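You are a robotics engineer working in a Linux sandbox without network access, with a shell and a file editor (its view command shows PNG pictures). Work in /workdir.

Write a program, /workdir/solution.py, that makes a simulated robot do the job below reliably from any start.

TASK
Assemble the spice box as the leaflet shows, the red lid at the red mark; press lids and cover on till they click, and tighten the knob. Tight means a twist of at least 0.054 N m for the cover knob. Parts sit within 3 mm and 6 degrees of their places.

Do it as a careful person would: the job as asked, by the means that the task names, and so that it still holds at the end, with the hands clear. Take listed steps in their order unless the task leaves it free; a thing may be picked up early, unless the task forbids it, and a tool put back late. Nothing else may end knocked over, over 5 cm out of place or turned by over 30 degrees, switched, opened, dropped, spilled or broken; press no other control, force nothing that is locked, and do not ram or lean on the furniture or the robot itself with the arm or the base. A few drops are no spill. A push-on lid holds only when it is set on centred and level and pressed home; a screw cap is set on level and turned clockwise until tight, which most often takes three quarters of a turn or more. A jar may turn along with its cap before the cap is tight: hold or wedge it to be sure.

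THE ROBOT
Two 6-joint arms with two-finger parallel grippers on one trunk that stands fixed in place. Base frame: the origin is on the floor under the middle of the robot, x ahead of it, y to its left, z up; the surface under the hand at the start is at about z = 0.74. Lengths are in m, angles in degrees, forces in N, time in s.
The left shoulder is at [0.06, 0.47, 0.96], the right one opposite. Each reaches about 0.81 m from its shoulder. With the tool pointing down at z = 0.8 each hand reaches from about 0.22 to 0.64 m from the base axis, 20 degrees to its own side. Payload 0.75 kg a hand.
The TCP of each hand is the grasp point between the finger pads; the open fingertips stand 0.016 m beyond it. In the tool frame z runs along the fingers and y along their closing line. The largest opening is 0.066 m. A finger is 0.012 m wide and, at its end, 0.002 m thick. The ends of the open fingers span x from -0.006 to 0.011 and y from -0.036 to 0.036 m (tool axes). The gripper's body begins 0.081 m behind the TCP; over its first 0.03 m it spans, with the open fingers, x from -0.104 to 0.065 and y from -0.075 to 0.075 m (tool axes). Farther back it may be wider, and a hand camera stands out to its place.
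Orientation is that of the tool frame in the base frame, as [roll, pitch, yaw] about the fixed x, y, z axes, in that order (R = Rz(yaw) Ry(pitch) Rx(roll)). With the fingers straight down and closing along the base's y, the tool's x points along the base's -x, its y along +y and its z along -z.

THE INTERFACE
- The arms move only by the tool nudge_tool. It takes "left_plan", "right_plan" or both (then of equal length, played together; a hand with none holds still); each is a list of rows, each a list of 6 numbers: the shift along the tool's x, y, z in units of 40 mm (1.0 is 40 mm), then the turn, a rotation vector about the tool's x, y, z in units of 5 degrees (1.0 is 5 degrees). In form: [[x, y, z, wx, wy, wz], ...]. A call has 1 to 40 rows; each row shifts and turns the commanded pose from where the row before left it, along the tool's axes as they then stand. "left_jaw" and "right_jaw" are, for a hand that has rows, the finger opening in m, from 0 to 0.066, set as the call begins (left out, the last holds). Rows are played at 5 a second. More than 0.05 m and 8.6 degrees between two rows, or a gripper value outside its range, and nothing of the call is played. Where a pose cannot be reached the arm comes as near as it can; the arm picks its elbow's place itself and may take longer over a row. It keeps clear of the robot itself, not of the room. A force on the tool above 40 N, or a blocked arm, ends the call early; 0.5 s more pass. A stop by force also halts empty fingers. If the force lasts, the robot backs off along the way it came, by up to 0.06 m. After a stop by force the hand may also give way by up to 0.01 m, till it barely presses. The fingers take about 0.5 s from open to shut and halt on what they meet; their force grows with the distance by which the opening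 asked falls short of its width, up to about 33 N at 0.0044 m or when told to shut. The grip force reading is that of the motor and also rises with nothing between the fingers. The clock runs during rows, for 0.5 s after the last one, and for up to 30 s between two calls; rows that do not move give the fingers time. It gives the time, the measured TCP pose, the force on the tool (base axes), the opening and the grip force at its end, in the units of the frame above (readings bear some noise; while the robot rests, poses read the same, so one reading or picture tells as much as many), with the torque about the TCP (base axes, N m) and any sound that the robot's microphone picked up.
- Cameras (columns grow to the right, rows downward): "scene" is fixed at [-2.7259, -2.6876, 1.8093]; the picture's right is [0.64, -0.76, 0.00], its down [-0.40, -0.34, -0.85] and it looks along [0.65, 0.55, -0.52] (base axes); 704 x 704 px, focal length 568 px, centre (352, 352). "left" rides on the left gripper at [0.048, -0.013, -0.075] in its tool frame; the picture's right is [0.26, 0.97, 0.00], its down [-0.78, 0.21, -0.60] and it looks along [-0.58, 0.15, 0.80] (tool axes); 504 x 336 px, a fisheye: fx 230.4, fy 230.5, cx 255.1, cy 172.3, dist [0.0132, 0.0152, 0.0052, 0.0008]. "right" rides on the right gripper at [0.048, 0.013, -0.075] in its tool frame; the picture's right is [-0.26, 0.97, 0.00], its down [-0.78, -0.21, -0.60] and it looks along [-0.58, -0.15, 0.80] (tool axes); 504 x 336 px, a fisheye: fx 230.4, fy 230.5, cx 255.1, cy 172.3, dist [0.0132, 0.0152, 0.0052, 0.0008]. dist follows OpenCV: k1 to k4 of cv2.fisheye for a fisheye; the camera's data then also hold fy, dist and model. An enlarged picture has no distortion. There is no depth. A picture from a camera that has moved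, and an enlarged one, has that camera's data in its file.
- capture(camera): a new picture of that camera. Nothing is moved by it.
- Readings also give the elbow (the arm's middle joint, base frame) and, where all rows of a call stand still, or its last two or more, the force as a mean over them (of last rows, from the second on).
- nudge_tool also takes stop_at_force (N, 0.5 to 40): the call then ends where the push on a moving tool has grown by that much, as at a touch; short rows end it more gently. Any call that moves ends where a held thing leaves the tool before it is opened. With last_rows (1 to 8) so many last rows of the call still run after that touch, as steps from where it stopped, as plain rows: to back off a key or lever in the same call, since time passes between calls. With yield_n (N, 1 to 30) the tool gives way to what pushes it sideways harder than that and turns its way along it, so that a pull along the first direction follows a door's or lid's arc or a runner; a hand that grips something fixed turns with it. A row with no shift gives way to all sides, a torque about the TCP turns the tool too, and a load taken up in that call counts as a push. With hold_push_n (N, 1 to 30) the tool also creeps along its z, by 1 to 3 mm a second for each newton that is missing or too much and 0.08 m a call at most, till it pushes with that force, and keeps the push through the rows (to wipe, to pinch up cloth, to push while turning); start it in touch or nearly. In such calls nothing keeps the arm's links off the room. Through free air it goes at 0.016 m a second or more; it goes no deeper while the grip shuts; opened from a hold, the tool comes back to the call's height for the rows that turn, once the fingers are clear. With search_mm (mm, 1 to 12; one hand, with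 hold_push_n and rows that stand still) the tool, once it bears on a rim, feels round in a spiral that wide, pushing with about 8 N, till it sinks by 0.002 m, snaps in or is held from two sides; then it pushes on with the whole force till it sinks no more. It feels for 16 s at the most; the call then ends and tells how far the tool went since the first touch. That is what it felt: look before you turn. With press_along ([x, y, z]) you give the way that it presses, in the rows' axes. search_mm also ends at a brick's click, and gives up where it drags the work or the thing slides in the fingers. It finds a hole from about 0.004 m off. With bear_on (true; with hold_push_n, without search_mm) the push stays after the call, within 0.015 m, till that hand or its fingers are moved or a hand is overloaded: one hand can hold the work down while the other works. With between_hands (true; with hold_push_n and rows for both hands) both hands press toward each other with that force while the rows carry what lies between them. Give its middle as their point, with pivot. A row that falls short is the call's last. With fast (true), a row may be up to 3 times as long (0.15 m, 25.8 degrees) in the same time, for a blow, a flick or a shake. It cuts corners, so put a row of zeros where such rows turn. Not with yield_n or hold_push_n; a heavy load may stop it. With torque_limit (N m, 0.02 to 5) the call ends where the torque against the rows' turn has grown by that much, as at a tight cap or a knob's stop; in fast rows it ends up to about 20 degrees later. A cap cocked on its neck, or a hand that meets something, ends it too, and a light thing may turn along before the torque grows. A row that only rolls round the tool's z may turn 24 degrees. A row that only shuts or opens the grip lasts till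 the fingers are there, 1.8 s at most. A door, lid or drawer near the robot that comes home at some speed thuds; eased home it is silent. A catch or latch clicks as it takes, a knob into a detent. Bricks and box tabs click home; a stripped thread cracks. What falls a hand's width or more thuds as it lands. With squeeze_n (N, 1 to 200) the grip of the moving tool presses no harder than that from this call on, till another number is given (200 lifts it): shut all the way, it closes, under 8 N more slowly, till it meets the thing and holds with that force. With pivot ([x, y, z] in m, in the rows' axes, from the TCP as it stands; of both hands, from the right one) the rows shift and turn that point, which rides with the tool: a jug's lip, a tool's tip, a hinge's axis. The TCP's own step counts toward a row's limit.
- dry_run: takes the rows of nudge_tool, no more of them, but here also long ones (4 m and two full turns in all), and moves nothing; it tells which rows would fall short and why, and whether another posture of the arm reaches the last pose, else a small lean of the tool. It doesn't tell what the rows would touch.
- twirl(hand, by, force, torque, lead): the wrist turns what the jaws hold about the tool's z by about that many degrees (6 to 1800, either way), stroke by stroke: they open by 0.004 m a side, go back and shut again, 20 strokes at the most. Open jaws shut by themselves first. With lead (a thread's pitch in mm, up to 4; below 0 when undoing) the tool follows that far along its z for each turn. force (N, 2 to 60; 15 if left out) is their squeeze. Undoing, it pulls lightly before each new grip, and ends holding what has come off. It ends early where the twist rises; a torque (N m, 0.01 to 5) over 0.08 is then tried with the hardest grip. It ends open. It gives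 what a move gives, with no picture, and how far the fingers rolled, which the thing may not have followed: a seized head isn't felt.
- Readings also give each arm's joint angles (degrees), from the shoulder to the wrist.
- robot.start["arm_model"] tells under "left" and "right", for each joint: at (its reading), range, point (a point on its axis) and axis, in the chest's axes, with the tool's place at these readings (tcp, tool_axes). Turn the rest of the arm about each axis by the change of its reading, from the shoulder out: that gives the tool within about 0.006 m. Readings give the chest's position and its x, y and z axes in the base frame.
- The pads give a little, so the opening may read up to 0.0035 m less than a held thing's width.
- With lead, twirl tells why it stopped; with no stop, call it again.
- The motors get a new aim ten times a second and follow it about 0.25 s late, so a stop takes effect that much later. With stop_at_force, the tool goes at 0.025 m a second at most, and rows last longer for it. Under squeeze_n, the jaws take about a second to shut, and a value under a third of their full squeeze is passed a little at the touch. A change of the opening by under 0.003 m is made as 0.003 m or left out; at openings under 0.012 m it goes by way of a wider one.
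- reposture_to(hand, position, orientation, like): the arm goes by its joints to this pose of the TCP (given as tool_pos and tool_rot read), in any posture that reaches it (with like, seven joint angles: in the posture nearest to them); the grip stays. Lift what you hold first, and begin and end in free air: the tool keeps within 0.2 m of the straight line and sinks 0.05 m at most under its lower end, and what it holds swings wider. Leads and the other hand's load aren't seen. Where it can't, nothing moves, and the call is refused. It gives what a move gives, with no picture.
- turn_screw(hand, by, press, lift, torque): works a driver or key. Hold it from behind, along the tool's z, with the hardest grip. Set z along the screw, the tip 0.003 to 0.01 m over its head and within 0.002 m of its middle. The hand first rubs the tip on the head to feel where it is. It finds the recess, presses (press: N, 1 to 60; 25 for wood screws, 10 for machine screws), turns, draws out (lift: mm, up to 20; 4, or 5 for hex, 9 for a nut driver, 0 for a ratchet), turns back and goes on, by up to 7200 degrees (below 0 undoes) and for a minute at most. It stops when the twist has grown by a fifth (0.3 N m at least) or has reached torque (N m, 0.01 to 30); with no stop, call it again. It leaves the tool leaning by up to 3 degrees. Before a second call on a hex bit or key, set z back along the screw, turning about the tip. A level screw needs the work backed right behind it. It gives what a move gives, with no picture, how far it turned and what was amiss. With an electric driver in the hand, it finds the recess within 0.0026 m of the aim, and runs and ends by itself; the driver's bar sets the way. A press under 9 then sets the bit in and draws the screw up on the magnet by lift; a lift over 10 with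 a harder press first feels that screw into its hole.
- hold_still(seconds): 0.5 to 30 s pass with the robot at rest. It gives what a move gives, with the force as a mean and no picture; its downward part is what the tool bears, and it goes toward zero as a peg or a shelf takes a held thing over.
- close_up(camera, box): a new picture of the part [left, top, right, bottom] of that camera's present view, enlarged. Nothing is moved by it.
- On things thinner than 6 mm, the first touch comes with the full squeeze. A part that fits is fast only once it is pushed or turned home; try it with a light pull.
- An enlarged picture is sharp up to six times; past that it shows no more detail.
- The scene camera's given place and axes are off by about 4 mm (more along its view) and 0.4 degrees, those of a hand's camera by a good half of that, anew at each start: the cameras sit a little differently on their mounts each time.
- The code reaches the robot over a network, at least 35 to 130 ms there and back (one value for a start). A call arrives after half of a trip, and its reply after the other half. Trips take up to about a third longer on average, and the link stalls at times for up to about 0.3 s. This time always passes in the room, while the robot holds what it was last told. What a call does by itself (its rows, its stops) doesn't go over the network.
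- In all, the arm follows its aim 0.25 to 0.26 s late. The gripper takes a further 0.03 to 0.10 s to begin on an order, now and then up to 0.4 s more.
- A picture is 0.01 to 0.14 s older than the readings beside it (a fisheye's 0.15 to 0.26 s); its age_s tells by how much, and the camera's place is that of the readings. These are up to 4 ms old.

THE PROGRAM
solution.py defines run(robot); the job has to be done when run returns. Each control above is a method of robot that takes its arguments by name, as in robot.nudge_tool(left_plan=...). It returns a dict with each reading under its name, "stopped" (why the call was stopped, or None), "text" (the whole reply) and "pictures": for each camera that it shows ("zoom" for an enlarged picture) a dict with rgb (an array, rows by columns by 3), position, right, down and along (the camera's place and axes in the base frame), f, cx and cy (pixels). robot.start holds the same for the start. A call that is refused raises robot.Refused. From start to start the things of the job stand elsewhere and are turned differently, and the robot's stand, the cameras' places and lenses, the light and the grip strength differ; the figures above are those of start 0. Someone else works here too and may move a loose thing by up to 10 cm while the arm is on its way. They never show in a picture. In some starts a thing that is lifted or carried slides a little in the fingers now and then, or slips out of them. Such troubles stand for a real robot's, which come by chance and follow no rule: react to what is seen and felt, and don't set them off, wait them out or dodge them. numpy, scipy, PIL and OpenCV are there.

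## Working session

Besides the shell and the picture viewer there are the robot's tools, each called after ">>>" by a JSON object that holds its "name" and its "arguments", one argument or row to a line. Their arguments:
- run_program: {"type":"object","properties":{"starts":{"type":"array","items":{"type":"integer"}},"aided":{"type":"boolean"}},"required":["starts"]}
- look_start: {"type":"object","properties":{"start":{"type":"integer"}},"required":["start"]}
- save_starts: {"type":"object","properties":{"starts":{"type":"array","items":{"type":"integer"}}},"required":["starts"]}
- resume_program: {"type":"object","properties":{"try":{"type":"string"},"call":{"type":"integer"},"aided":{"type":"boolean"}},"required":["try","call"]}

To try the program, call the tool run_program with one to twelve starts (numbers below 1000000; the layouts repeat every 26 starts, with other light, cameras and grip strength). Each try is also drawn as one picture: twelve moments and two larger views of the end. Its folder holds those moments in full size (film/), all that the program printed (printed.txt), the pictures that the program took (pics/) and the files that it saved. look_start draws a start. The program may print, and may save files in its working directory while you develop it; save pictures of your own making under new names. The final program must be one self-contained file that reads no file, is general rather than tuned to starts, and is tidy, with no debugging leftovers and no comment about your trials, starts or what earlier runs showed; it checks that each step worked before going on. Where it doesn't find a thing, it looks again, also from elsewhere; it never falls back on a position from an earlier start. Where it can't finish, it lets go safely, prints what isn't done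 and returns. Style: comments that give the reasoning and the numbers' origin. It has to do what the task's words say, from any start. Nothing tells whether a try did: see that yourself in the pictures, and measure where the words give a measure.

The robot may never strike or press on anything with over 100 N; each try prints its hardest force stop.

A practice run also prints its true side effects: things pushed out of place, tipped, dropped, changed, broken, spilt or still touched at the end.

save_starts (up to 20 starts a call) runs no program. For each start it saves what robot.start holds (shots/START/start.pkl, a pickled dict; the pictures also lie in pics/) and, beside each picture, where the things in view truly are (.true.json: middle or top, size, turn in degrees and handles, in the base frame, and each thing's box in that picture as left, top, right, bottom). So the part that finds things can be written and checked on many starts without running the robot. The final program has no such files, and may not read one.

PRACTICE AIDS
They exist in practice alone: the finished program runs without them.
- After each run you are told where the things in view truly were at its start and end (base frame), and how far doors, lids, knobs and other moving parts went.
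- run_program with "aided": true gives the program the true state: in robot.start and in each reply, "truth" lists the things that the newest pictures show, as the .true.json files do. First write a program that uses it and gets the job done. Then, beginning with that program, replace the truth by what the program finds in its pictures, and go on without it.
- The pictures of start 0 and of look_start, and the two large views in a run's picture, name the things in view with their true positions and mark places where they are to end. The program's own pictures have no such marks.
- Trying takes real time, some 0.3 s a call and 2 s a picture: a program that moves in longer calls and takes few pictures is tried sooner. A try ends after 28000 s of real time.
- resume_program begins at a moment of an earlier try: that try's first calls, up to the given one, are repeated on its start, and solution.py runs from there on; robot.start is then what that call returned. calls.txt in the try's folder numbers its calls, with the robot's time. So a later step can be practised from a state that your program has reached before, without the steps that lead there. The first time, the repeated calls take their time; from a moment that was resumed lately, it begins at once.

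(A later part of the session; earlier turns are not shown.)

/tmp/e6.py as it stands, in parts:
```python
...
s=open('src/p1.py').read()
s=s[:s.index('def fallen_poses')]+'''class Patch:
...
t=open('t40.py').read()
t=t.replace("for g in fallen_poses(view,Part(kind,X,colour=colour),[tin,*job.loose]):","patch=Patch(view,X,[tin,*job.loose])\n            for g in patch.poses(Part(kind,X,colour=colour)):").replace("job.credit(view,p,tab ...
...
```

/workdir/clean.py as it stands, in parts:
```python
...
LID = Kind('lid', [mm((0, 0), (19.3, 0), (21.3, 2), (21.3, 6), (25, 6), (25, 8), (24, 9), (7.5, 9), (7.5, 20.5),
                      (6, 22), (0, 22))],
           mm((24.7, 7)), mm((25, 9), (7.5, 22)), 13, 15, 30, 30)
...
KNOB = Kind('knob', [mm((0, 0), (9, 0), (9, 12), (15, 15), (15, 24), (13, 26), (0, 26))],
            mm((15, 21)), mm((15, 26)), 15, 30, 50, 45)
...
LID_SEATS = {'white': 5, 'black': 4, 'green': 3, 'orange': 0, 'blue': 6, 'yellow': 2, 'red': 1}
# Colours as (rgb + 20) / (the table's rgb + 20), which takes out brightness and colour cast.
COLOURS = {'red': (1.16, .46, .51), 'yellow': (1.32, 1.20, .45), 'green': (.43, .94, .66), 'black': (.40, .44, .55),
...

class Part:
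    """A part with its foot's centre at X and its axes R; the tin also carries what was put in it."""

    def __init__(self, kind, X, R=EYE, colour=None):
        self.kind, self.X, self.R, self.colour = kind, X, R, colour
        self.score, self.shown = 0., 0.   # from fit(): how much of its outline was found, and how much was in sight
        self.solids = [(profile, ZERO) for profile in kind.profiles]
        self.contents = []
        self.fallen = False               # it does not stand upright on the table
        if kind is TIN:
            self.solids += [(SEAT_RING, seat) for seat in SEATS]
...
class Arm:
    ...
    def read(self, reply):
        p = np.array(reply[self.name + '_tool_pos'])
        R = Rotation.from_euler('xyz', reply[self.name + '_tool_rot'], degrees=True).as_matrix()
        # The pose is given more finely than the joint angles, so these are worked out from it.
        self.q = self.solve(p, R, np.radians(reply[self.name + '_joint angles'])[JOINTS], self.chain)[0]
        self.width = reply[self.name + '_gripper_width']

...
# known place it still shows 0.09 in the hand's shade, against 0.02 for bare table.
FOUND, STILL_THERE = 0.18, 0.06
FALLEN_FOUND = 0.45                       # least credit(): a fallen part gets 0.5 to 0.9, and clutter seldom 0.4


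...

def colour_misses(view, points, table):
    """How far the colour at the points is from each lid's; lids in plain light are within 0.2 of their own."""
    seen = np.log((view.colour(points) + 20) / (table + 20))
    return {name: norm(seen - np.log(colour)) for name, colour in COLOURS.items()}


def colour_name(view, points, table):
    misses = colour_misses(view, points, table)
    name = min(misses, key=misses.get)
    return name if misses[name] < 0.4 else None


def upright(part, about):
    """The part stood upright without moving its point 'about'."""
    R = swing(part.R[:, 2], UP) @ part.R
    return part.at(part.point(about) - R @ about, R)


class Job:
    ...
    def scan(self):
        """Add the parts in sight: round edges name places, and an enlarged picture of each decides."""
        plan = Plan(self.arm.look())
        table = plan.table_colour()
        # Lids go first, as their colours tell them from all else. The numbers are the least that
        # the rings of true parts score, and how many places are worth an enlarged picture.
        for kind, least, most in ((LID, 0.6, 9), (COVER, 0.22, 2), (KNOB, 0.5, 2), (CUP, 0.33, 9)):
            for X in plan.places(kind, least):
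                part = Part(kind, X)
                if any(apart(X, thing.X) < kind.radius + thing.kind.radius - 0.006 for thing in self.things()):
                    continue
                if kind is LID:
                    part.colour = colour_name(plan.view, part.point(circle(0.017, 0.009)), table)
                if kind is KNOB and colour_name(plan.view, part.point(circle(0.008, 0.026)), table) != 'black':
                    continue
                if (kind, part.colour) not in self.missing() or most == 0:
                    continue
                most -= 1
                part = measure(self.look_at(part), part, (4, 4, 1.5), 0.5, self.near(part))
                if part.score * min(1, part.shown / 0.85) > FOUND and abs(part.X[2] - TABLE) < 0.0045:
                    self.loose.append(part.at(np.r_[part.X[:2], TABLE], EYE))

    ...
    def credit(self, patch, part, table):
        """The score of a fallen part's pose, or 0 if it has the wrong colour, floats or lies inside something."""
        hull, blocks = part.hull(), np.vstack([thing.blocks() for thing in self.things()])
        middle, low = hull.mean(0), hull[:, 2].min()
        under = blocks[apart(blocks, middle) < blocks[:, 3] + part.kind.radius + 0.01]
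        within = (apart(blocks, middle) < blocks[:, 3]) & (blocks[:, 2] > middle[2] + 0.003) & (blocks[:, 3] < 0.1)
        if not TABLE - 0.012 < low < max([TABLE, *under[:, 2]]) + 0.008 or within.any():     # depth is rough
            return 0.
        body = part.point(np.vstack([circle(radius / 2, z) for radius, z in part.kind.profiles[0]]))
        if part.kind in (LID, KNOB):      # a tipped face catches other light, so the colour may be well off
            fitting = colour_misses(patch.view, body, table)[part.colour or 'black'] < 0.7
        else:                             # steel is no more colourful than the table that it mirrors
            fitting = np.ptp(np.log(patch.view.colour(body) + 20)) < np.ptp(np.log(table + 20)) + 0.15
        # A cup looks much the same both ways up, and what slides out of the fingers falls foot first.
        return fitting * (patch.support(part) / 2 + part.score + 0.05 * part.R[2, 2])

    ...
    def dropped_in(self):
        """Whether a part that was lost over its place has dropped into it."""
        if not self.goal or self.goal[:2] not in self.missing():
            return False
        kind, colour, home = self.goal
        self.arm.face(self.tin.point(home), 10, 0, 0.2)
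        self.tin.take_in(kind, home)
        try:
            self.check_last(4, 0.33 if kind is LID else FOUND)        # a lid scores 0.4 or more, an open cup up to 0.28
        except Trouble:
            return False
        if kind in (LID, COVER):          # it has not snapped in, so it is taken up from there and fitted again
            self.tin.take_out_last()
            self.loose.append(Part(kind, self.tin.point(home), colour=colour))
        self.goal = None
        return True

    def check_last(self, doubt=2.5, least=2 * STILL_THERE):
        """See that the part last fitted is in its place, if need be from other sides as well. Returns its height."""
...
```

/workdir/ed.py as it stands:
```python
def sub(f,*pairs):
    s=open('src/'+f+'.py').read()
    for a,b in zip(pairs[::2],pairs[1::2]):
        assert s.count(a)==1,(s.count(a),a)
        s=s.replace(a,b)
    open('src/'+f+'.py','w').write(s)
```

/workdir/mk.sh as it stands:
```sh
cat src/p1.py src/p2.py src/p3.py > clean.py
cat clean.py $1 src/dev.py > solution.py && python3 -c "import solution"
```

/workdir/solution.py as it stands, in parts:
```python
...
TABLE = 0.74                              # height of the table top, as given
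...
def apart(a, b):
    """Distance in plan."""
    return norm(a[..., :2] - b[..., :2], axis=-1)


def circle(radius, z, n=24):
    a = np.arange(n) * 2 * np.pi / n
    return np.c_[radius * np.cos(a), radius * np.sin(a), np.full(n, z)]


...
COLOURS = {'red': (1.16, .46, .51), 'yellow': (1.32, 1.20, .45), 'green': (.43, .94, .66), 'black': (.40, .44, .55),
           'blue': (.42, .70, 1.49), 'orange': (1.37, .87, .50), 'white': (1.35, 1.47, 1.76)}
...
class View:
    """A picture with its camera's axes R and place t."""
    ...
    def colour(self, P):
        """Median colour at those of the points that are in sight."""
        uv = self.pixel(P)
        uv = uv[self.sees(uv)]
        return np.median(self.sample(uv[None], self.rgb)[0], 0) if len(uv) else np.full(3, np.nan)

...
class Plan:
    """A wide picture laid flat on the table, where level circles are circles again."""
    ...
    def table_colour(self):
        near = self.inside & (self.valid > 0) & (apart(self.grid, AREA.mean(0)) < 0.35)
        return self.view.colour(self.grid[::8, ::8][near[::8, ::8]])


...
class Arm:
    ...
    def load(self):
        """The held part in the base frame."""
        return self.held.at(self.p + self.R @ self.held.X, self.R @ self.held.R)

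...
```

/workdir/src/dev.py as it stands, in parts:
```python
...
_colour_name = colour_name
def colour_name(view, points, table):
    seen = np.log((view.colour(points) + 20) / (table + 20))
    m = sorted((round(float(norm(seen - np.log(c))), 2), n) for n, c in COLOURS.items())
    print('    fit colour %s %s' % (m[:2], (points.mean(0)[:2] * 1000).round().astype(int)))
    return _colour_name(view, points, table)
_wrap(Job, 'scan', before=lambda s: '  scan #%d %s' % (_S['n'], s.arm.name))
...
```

```bash
cd /workdir && grep -n "colour.*\[ *3[3-6][0-9] *-1[5-8][0-9]\]" runs/046_start54/out.txt | head; python3 - <<'EOF'
import glob,re,collections,numpy as np
# colour margins for true lids in all normal runs
D=collections.defaultdict(list)
for d in sorted(glob.glob('runs/03[2-5]*')+glob.glob('runs/04*')):
    try: t=open(d+'/out.txt').read().split('\n')
    except: continue
    for a,b in zip(t,t[1:]):
        m=re.match(r"\s+fit colour \[\(([\d.]+), '(\w+)'\), \(([\d.]+), '(\w+)'\)\]",a); k=re.match(r'\s+#\d+ fit (\w+) ([\d.]+)',b)
        if m and k and k[1]==m[2] and float(k[2])>.25: D[m[2]].append((float(m[1]),round(float(m[3])-float(m[1]),2),m[4]))
for c,v in D.items(): print(c,len(v),'miss',np.percentile([x[0] for x in v],[50,95,100]).round(2),'margin',sorted((x[1],x[2]) for x in v)[:4])
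EOF
```

```text
93:    fit colour [(0.43, 'yellow'), (0.57, 'orange')] [ 347 -165]
white 65 miss [0.06 0.16 0.2 ] margin [(0.98, 'orange'), (1.04, 'orange'), (1.07, 'orange'), (1.07, 'orange')]
blue 77 miss [0.08 0.17 0.25] margin [(0.64, 'green'), (0.65, 'green'), (0.66, 'green'), (0.66, 'green')]
yellow 81 miss [0.13 0.27 0.38] margin [(0.07, 'orange'), (0.08, 'orange'), (0.08, 'orange'), (0.11, 'orange')]
black 68 miss [0.06 0.33 0.38] margin [(0.2, 'green'), (0.22, 'green'), (0.29, 'green'), (0.32, 'green')]
orange 80 miss [0.11 0.24 0.29] margin [(0.15, 'red'), (0.16, 'red'), (0.18, 'red'), (0.19, 'yellow')]
green 75 miss [0.06 0.15 0.23] margin [(0.53, 'black'), (0.55, 'blue'), (0.57, 'black'), (0.58, 'blue')]
red 85 miss [0.08 0.19 0.32] margin [(0.23, 'orange'), (0.5, 'orange'), (0.58, 'orange'), (0.59, 'orange')]
```

```bash
cd /workdir && cat > t53.py <<'EOF'
import glob,pickle,sys
from solution import *
rows=[]
for d in sorted(glob.glob('runs/03[2-5]*')+glob.glob('runs/04[1246]*')):
    try: L=pickle.load(open(d+'/log.pkl','rb')); F=pickle.load(open(d+'/fits.pkl','rb'))
    except: continue
    cache={}
    for f in F:
        n=f[0]
        if f[3]!='lid' or f[7]<.25 or abs(f[4][2]-TABLE)>.005 or f[5][2,2]<.99 or n>=len(L): continue
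        w=n
        while L[w][0]=='close_up': w-=1
        if L[w][0]!='capture': continue
        T=[o for o in L[n][2].get('truth',[]) if o['name'].endswith('lid') and apart(np.array(o['centre']),f[4])<.015]
        if not T: continue
        def view(k):
            p=dict(list(L[k][2]['pictures'].values())[0]); p['rgb']=cv2.imdecode(p['png'],1)[:,:,::-1].copy(); v=View(p); v.R,v.t=f[1],f[2]; return v
        if w not in cache:
            v=view(w); smooth=cv2.GaussianBlur(v.rgb,(0,0),1); u=np.indices(v.mask.shape)
            vm=view(w); vm.mask=~((smooth.max(-1)<60)&(np.ptp(smooth,axis=-1)<25))
            cache={w:(v,Plan(vm).table_colour())}
        v,table=cache[w]
        rows.append((d[5:],T[0]['name'].split()[0],f[4][:2],v.colour(f[4]+circle(.017,.009)),view(n).colour(f[4]+circle(.017,.009)),table,v.colour(f[4]+circle(.04,0))))
pickle.dump(rows,open('col.pkl','wb')); print(len(rows),len({r[0][4:] for r in rows}))
EOF
python3 t53.py; cat > t54.py <<'EOF'
import pickle,numpy as np
from numpy.linalg import norm
from solution import COLOURS
np.set_printoptions(precision=2)
R=pickle.load(open('col.pkl','rb')); names=list(COLOURS); y=np.array([names.index(r[1]) for r in R])
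for ref,off in ((5,20),(6,20),(5,8)):
  S=np.array([np.log((r[3]+off)/(r[ref]+off)) for r in R]); M=np.array([np.median(S[y==k],0) for k in range(7)])
  for w in (1,.5,.3):
    d=S[:,None]-M; d=d-(1-w)*d.mean(-1,keepdims=True); D=norm(d,axis=-1); own=D[np.arange(len(y)),y]; D[np.arange(len(y)),y]=9
    mar=D.min(1)-own
    print(ref,off,w,'own',np.percentile(own,[50,95,100]),'margin',np.sort(mar)[:4],[names[k] for k in y[np.argsort(mar)[:4]]])
  if (ref,off)==(5,20): print({n:np.exp(m).round(2).tolist() for n,m in zip(names,M)})
EOF
python3 t54.py
```

```text
499 25
5 20 1 own [0.07 0.22 0.78] margin [-0.24  0.06  0.06  0.06] ['black', 'blue', 'yellow', 'yellow']
5 20 0.5 own [0.05 0.17 0.43] margin [-0.04  0.01  0.02  0.02] ['blue', 'yellow', 'yellow', 'yellow']
5 20 0.3 own [0.04 0.16 0.41] margin [-0.07  0.00  0.00  0.00] ['blue', 'yellow', 'yellow', 'yellow']
{'red': [1.12, 0.44, 0.49], 'yellow': [1.31, 1.19, 0.45], 'green': [0.43, 0.96, 0.68], 'black': [0.4, 0.43, 0.54], 'blue': [0.42, 0.69, 1.47], 'orange': [1.38, 0.85, 0.48], 'white': [1.35, 1.48, 1.78]}
6 20 1 own [0.06 0.22 0.85] margin [-0.31 -0.08  0.11  0.16] ['black', 'blue', 'red', 'yellow']
6 20 0.5 own [0.04 0.17 0.44] margin [-0.10  0.07  0.07  0.07] ['blue', 'yellow', 'yellow', 'yellow']
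6 20 0.3 own [0.03 0.15 0.41] margin [-0.10  0.04  0.05  0.05] ['blue', 'yellow', 'yellow', 'yellow']
5 8 1 own [0.08 0.26 0.90] margin [-0.28  0.06  0.06  0.06] ['black', 'yellow', 'yellow', 'yellow']
5 8 0.5 own [0.05 0.20 0.48] margin [-0.03  0.00  0.00  0.00] ['blue', 'yellow', 'yellow', 'yellow']
5 8 0.3 own [0.04 0.18 0.45] margin [-0.08 -0.01 -0.01 -0.01] ['blue', 'yellow', 'yellow', 'yellow']
```

```bash
cd /workdir && cat > t55.py <<'EOF'
import pickle,numpy as np
from numpy.linalg import norm
np.set_printoptions(precision=2,suppress=True)
R=pickle.load(open('col.pkl','rb'))
for src in (3,4):
 for c in ('yellow','orange','red'):
  r=[x for x in R if x[1]==c]
  S=np.array([np.log((x[src]+20)/(x[5]+20)) for x in r]); g=S[:,1]-S[:,0]
  raw=np.array([(x[src][1]-x[src][2])/(x[src][0]-x[src][2]) for x in r])
  wb=np.array([x[src]/x[5] for x in r]); h=(wb[:,1]-wb[:,2])/(wb[:,0]-wb[:,2])
  print(src,c,len(r),'g/r',np.percentile(g,[0,5,50,95,100]),'hue raw',np.percentile(raw,[0,5,50,95,100]),'hue wb',np.percentile(h,[0,5,50,95,100]))
from solution import COLOURS
for x in R:
    d={n:norm(np.log((x[3]+20)/(x[5]+20))-np.log(c)) for n,c in COLOURS.items()}; s=sorted(d,key=d.get)
    if s[0]!=x[1] or d[s[1]]-d[s[0]]<.12: print(x[0],x[1],x[2]*1000,x[3],x[4],x[5],x[6],s[:2],round(d[s[0]],2))
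EOF
python3 t55.py
```

```text
3 yellow 80 g/r [-0.12 -0.11 -0.09 -0.08 -0.06] hue raw [0.72 0.73 0.77 0.87 0.9 ] hue wb [0.83 0.84 0.87 0.9  0.92]
3 orange 76 g/r [-0.53 -0.52 -0.49 -0.45 -0.33] hue raw [0.35 0.36 0.41 0.43 0.52] hue wb [0.34 0.35 0.42 0.44 0.53]
3 red 79 g/r [-0.99 -0.98 -0.92 -0.89 -0.7 ] hue raw [-0.01  0.01  0.04  0.06  0.08] hue wb [-0.2  -0.09 -0.06 -0.02 -0.01]
4 yellow 80 g/r [-0.11 -0.11 -0.1  -0.07 -0.05] hue raw [0.71 0.74 0.77 0.87 0.92] hue wb [0.83 0.84 0.87 0.9  0.93]
4 orange 76 g/r [-0.54 -0.53 -0.5  -0.44 -0.37] hue raw [0.34 0.36 0.4  0.42 0.49] hue wb [0.33 0.36 0.41 0.44 0.5 ]
4 red 79 g/r [-0.99 -0.98 -0.92 -0.88 -0.71] hue raw [-0.01  0.01  0.03  0.06  0.07] hue wb [-0.19 -0.08 -0.06 -0.03 -0.02]
035_start11 blue [595.4  93.9] [ 63.5  73.0 108.5] [63.0 56.5 47.5] [165.0 150.0 121.0] [183.5 164.5 132.5] ['blue', 'black'] 0.55
041_start34 black [334.6 194.5] [80.0 79.0 78.0] [86.0 85.0 83.0] [145.0 126.0  93.0] [147.0 124.0  90.5] ['green', 'blue'] 0.55
041_start38 yellow [588.6 128.9] [227.5 183.0  66.0] [202.0 160.0  57.0] [163.0 143.0 113.0] [177.5 152.0 119.0] ['yellow', 'orange'] 0.37
041_start38 yellow [588.7 128.9] [229.0 185.5  67.0] [226.0 180.0  65.5] [160.0 139.0 109.0] [178.5 154.5 120.5] ['yellow', 'orange'] 0.41
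041_start38 yellow [588.5 129.0] [222.5 179.5  64.5] [229.0 183.0  68.0] [156.0 137.0 107.0] [175.0 150.0 117.5] ['yellow', 'orange'] 0.4
046_start54 yellow [ 347.3 -165.9] [176.0 151.5  60.5] [166.0 144.0  55.0] [140.0 132.0 107.0] [119.5 111.0  90.5] ['yellow', 'orange'] 0.36
046_start54 yellow [ 347.6 -165.9] [176.0 151.5  60.0] [166.0 144.0  55.0] [140.0 132.0 107.0] [119.5 111.0  90.5] ['yellow', 'orange'] 0.35
046_start54 yellow [ 347.3 -165.9] [176.0 151.5  60.0] [166.0 144.0  55.0] [140.0 132.0 107.0] [119.5 111.0  90.5] ['yellow', 'orange'] 0.35
046_start54 yellow [ 346.2 -165.6] [162.0 138.0  41.5] [151.0 126.0  37.0] [127.0 119.0  98.0] [113.0 105.0  84.0] ['yellow', 'orange'] 0.17
046_start54 yellow [ 346.2 -165.6] [162.0 138.0  41.5] [151.0 126.0  37.0] [127.0 119.0  98.0] [113.5 105.0  84.0] ['yellow', 'orange'] 0.17
```

```bash
cd /workdir && cat > t56.py <<'EOF'
import pickle,numpy as np
np.set_printoptions(precision=2,suppress=True)
R=[x for x in pickle.load(open('col.pkl','rb')) if not (x[0]=='035_start11' and x[1]=='blue' and x[4][2]<60)]
w=np.array([x[3]/x[5] for x in R if x[1]=='white']); print(np.percentile(w[:,:1]/w,[0,50,100],axis=0))
k=np.array([x[3]/x[5] for x in R if x[1]=='black']); print(np.percentile(k[:,:1]/k,[0,50,100],axis=0))
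T=np.array([1,.9,.73])
for c in ('red','orange','yellow','green','blue','black','white'):
  v=np.array([x[3]/x[5]*T for x in R if x[1]==c]); z=v@np.exp(2j*np.pi*np.arange(3)/3)
  print(c,len(v),'hue',np.percentile(np.degrees(np.angle(z)),[0,50,100]).round(),'chroma',np.percentile(abs(z),[0,50,100]),'sat',np.percentile(abs(z)/v.max(1),[0,50,100]),'value',np.percentile(v.max(1),[0,50,100]))
print(abs(T@np.exp(2j*np.pi*np.arange(3)/3)))
EOF
python3 t56.py
```

```text
[[1.   0.87 0.7 ]
 [1.   0.9  0.73]
 [1.   0.98 0.83]]
[[1.   0.83 0.62]
 [1.   0.89 0.68]
 [1.   0.93 0.74]]
red 79 hue [1. 2. 3.] chroma [0.7  0.82 0.93] sat [0.6  0.72 0.76] value [0.99 1.13 1.26]
orange 76 hue [20. 23. 30.] chroma [0.74 0.99 1.1 ] sat [0.62 0.7  0.73] value [1.18 1.42 1.55]
yellow 80 hue [45. 47. 49.] chroma [0.76 0.99 1.08] sat [0.6  0.73 0.8 ] value [1.26 1.35 1.49]
green 69 hue [127. 131. 133.] chroma [0.4  0.47 0.52] sat [0.5  0.54 0.57] value [0.74 0.85 0.96]
blue 74 hue [-140. -137. -135.] chroma [0.59 0.68 0.77] sat [0.5  0.62 0.66] value [1.   1.13 1.25]
black 61 hue [-172. -128.  147.] chroma [0.   0.02 0.06] sat [0.01 0.06 0.13] value [0.23 0.33 0.61]
white 59 hue [-175.   28.  174.] chroma [0.   0.03 0.14] sat [0.   0.02 0.11] value [1.28 1.42 1.53]
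0.23643180835073782
```

```bash
cd /workdir && python3 - <<'EOF'
import glob,re,collections,numpy as np
D=collections.defaultdict(list)
for d in sorted(glob.glob('runs/03[2-5]*')+glob.glob('runs/04*')):
    try: t=open(d+'/out.txt').read().split('\n')
    except: continue
    for a,b in zip(t,t[1:]):
        m=re.match(r"\s+fit colour",a); k=re.match(r'\s+#\d+ fit (red|white|black|green|blue|orange|yellow) ([\d.]+) v([\d.]+) .*T\[(.*?)\]',b)
        if m and k:
            e=np.array(k[4].split(),float); D[np.hypot(*e[:2])<12].append((round(float(k[2])*min(1,float(k[3])/.85),2),k[1],d[5:]))
print(len(D[True]),sorted(D[True])[:12]); print(np.percentile([x[0] for x in D[True]],[2,5,10,50])); print(len(D[False]),sorted(D[False])[-8:])
EOF
```

```text
460 [(0.35, 'blue', '035_start27'), (0.36, 'blue', '035_start11'), (0.36, 'blue', '041_start55'), (0.36, 'red', '044_start52'), (0.37, 'black', '035_start12'), (0.37, 'blue', '035_start13'), (0.37, 'blue', '041_start55'), (0.37, 'blue', '042_start64'), (0.37, 'green', '035_start28'), (0.37, 'green', '044_start54'), (0.38, 'red', '044_start52'), (0.38, 'red', '044_start52')]
[0.3718 0.4    0.42   0.48  ]
4 [(0.0, 'black', '042_start81'), (0.04, 'black', '042_start81'), (0.07, 'black', '035_start9'), (0.15, 'black', '044_start54')]
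```

```bash
cd /workdir && cat > /tmp/c8.py <<'EOF'
from ed import sub
s=open('src/p1.py').read()
a=s.index('# Colours as (rgb + 20)'); b=s.index('\n\nclass Part:')
s=s[:a]+'''# Colours are judged against the table's, which takes out exposure and colour cast. BEIGE is the table's
# tint beside the white lid. The hues (degrees) hold to within 6, in shade and in glare.
BEIGE = np.array([1, 0.9, 0.73])
HUES = {'red': 2, 'orange': 24, 'yellow': 47, 'green': 130, 'blue': 223}
'''+s[b:]
open('src/p1.py','w').write(s)
s=open('src/p3.py').read()
a=s.index('def colour_misses'); b=s.index('def upright(')
s=s[:a]+'''def colour_name(view, points, table):
    """The lid colour seen at the points, if any."""
    rgb = view.colour(points) / table * BEIGE
    tint = rgb @ np.exp(2j * np.pi * np.arange(3) / 3) / max(rgb.max(), 0.5)
    if abs(tint) < 0.2:                   # the table has 0.24, black and white up to 0.13, the others 0.5 or more
        return 'black' if rgb.max() < 0.7 else 'white' if rgb.max() > 1.05 else None
    misses = {name: abs((np.angle(tint, deg=True) - hue + 180) % 360 - 180) for name, hue in HUES.items()}
    name = min(misses, key=misses.get)
    return name if abs(tint) > 0.4 and misses[name] < 15 else None


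'''+s[b:]
open('src/p3.py','w').write(s)
sub('p3','''        if part.kind in (LID, KNOB):      # a tipped face catches other light, so the colour may be well off
            fitting = colour_misses(patch.view, body, table)[part.colour or 'black'] < 0.7
        else:                             # steel is no more colourful than the table that it mirrors
            fitting = np.ptp(np.log(patch.view.colour(body) + 20)) < np.ptp(np.log(table + 20)) + 0.15
''','''        colour = colour_name(patch.view, body, table)
        fitting = colour == (part.colour or 'black') if part.kind in (LID, KNOB) else colour not in HUES
''','''FOUND, STILL_THERE = 0.18, 0.06
''','''FOUND, STILL_THERE = 0.18, 0.06
LID_FOUND = 0.31                          # a lid reaches 0.35 or more, and an open cup up to 0.28 of a lid's outline
''','''                if part.score * min(1, part.shown / 0.85) > FOUND and abs(part.X[2] - TABLE) < 0.0045:
''','''                sure = part.score * min(1, part.shown / 0.85) > (LID_FOUND if kind is LID else FOUND)
                if sure and abs(part.X[2] - TABLE) < 0.0045:
''','''            self.check_last(4, 0.33 if kind is LID else FOUND)        # a lid scores 0.4 or more, an open cup up to 0.28
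''','''            self.check_last(4, LID_FOUND if kind is LID else FOUND)
''')
s=open('src/dev.py').read()
a=s.index('    seen = np.log((view.colour(points)'); b=s.index('    return _colour_name(')
s=s[:a]+'''    print('    fit colour %s %s %s' % (_colour_name(view, points, table), np.nan_to_num(view.colour(points) / table * BEIGE * 100).astype(int), (points.mean(0)[:2] * 1000).round().astype(int)))
'''+s[b:]
open('src/dev.py','w').write(s)
EOF
PYTHONPATH=. python3 /tmp/c8.py && sh mk.sh && python3 - <<'EOF'
import pickle,numpy as np,collections,warnings
warnings.simplefilter('error')
from clean import *
class V:
    def __init__(s,c): s.c=c
    def colour(s,p): return s.c
R=pickle.load(open('col.pkl','rb'))
print(collections.Counter((x[1]==colour_name(V(x[k]),None,x[5])) or (x[0],x[1],k,colour_name(V(x[k]),None,x[5])) for x in R for k in (3,4)))
print(collections.Counter(colour_name(V(x[6]),None,x[5]) for x in R), colour_name(V(np.full(3,np.nan)),None,R[0][5]))
EOF
timeout 560 python3 t47.py
```

```text
Counter({True: 996, ('035_start11', 'blue', 3, None): 1, ('035_start11', 'blue', 4, 'black'): 1})
3926:233 cup t28 0.84/0.71(161) | 3926:236 cup t28 0.88/0.79(152) | 4026:365 cup t90 0.59/0.45(103) | 4026:368 cup t90 0.69/0.34(67) | 4026:371 cup t90 0.74/0.40(151) | 4131:406 lid t0 0.68/0.27(171) | 4131:409 lid t0 0.78/0.36(179) | 4131:605 lid t0 0.89/0.42(16) | 4131:608 lid t0 0.87/0.32(31) | 4131:714 cover t18 0.00/0.59(17) | 4131:717 cover t18 0.00/0.81(17) | 4134:133 cup t0 0.74/0.61(179) | 4134:136 cup t0 0.78/0.68(179) | 4134:466 lid t180 0.52/0.44(1) | 4134:469 lid t180 0.58/0.45(3) | 4134:514 lid t0 1.12/0.37(51) | 4136:218 cup t0 0.88/0.79(179) | 4136:290 cup t90 0.77/0.39(95) | 4136:293 cup t90 0.86/0.38(99) | 4138:239 cup t75 0.78/0.63(109) | 4138:242 cup t75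 0.73/0.58(106) | 4138:301 cup t75 0.72/0.73(104) | 4155:166 cup t28 0.75/0.62(150) | 4155:169 cup t28 0.75/0.61(150) | 4155:234 lid t0 0.93/0.47(176) | 4155:237 lid t0 0.97/0.47(6) | 4155:327 cup t0 0.94/0.74(172) | 4155:330 cup t0 0.93/0.80(179) | 4155:597 cup t75 0.62/0.60(105) | 4155:600 cup t75 0.55/0.50(105) | 4155:646 cup t75 0.72/0.63(106) | 4155:649 cup t75 0.50/0.49(106) | 4155:667 lid t0 1.15/0.38(70) | 4155:670 lid t0 1.04/0.32(168) | 4155:698 lid t0 0.94/0.44(171) | 4452:824 cover t6 0.63/0.36(156) | 4452:827 cover t6 0.00/0.51(136) | 4452:946 knob t0 0.00/0.66(69) | 4452:1012 knob t0 0.00/0.68(96) | 4453:494 lid t11 0.78/0.19(162) | 4454:685 lid t22 0.81/0.28(21) | 4458:672 lid t12 0.65/0.26(74) | 4458:675 lid t12 0.70/0.22(169) | 4458:888 knob t0 0.00/0.88(179) | 4654:685 lid t22 0.80/0.30(18) | 4654:688 lid t22 0.78/0.33(60) | 4654:749 lid t0 1.04/0.00(168) | 4654:752 lid t0 0.98/0.33(162) | Exception ignored in: <_io.FileIO name='col.pkl' mode='rb' closefd=True>
Traceback (most recent call last):
  File "<stdin>", line 7, in <module>
ResourceWarning: unclosed file <_io.BufferedReader name='col.pkl'>
Traceback (most recent call last):
  File "<stdin>", line 9, in <module>
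  File "/workdir/clean.py", line 884, in colour_name
    tint = rgb @ np.exp(2j * np.pi * np.arange(3) / 3) / max(rgb.max(), 0.5)
           ~~~~~~~~~~~~~~~~~~~~~~~~~~~~~~~~~~~~~~~~~~~~^~~~~~~~~~~~~~~~~~~~~
RuntimeWarning: invalid value encountered in scalar divide
```

```bash
cd /workdir && PYTHONPATH=. python3 -c "
from ed import sub
sub('p3','tint = rgb @ np.exp(2j * np.pi * np.arange(3) / 3) / max(rgb.max(), 0.5)','tint = rgb / max(rgb.max(), 0.5) @ np.exp(2j * np.pi * np.arange(3) / 3)      # saturation and hue')" && awk 'length>120 {print FILENAME": "$0}' src/p?.py
```

```text
src/p1.py: TIP_EDGES = mm(((10.6, 7.9, 5), (8.2, 2.4, 16.5)), ((8.2, 0, 16.5), (-1.4, 0, 16.3)), ((-1.4, 0, 16.3), (-11, 2.7, -10)))
src/p2.py:         self.p0, self.R0 = np.array(model['tcp']) + chest, Rotation.from_matrix(np.array(model['tool_axes']).T).as_matrix()
src/p2.py:             running, lead, last = np.where(side, side, running), np.where(side, side * PLAY, lead), np.where(side, q, last)
src/p3.py:         return max(((part, self.credit(patch, part, table)) for part in parts), key=lambda pair: pair[1], default=(None, 0))
src/p3.py:         """The best way to take a fallen part to a spot. The hand turns it by 90 degrees at most, so it may still lean."""
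src/p3.py:         room = arm.held.kind.radius + (0.2 if arm.held.fallen else 0.04)      # a hand laid flat comes as low as its load
src/p3.py:         tops = [block[2] for thing in self.things() for block in thing.blocks() if apart(way, block).min() < block[3] + room]
src/p3.py:         """Bring the held part's foot 4 mm over a place in the tin: to 1 mm, or at last to the 2 that chamfers take up."""
src/p3.py:             if apart(arm.p, p) < 0.002 and abs(arm.p[2] - p[2]) < 0.003 and norm(arm.R[:, 2] - R[:, 2]) < np.radians(1.2):
```

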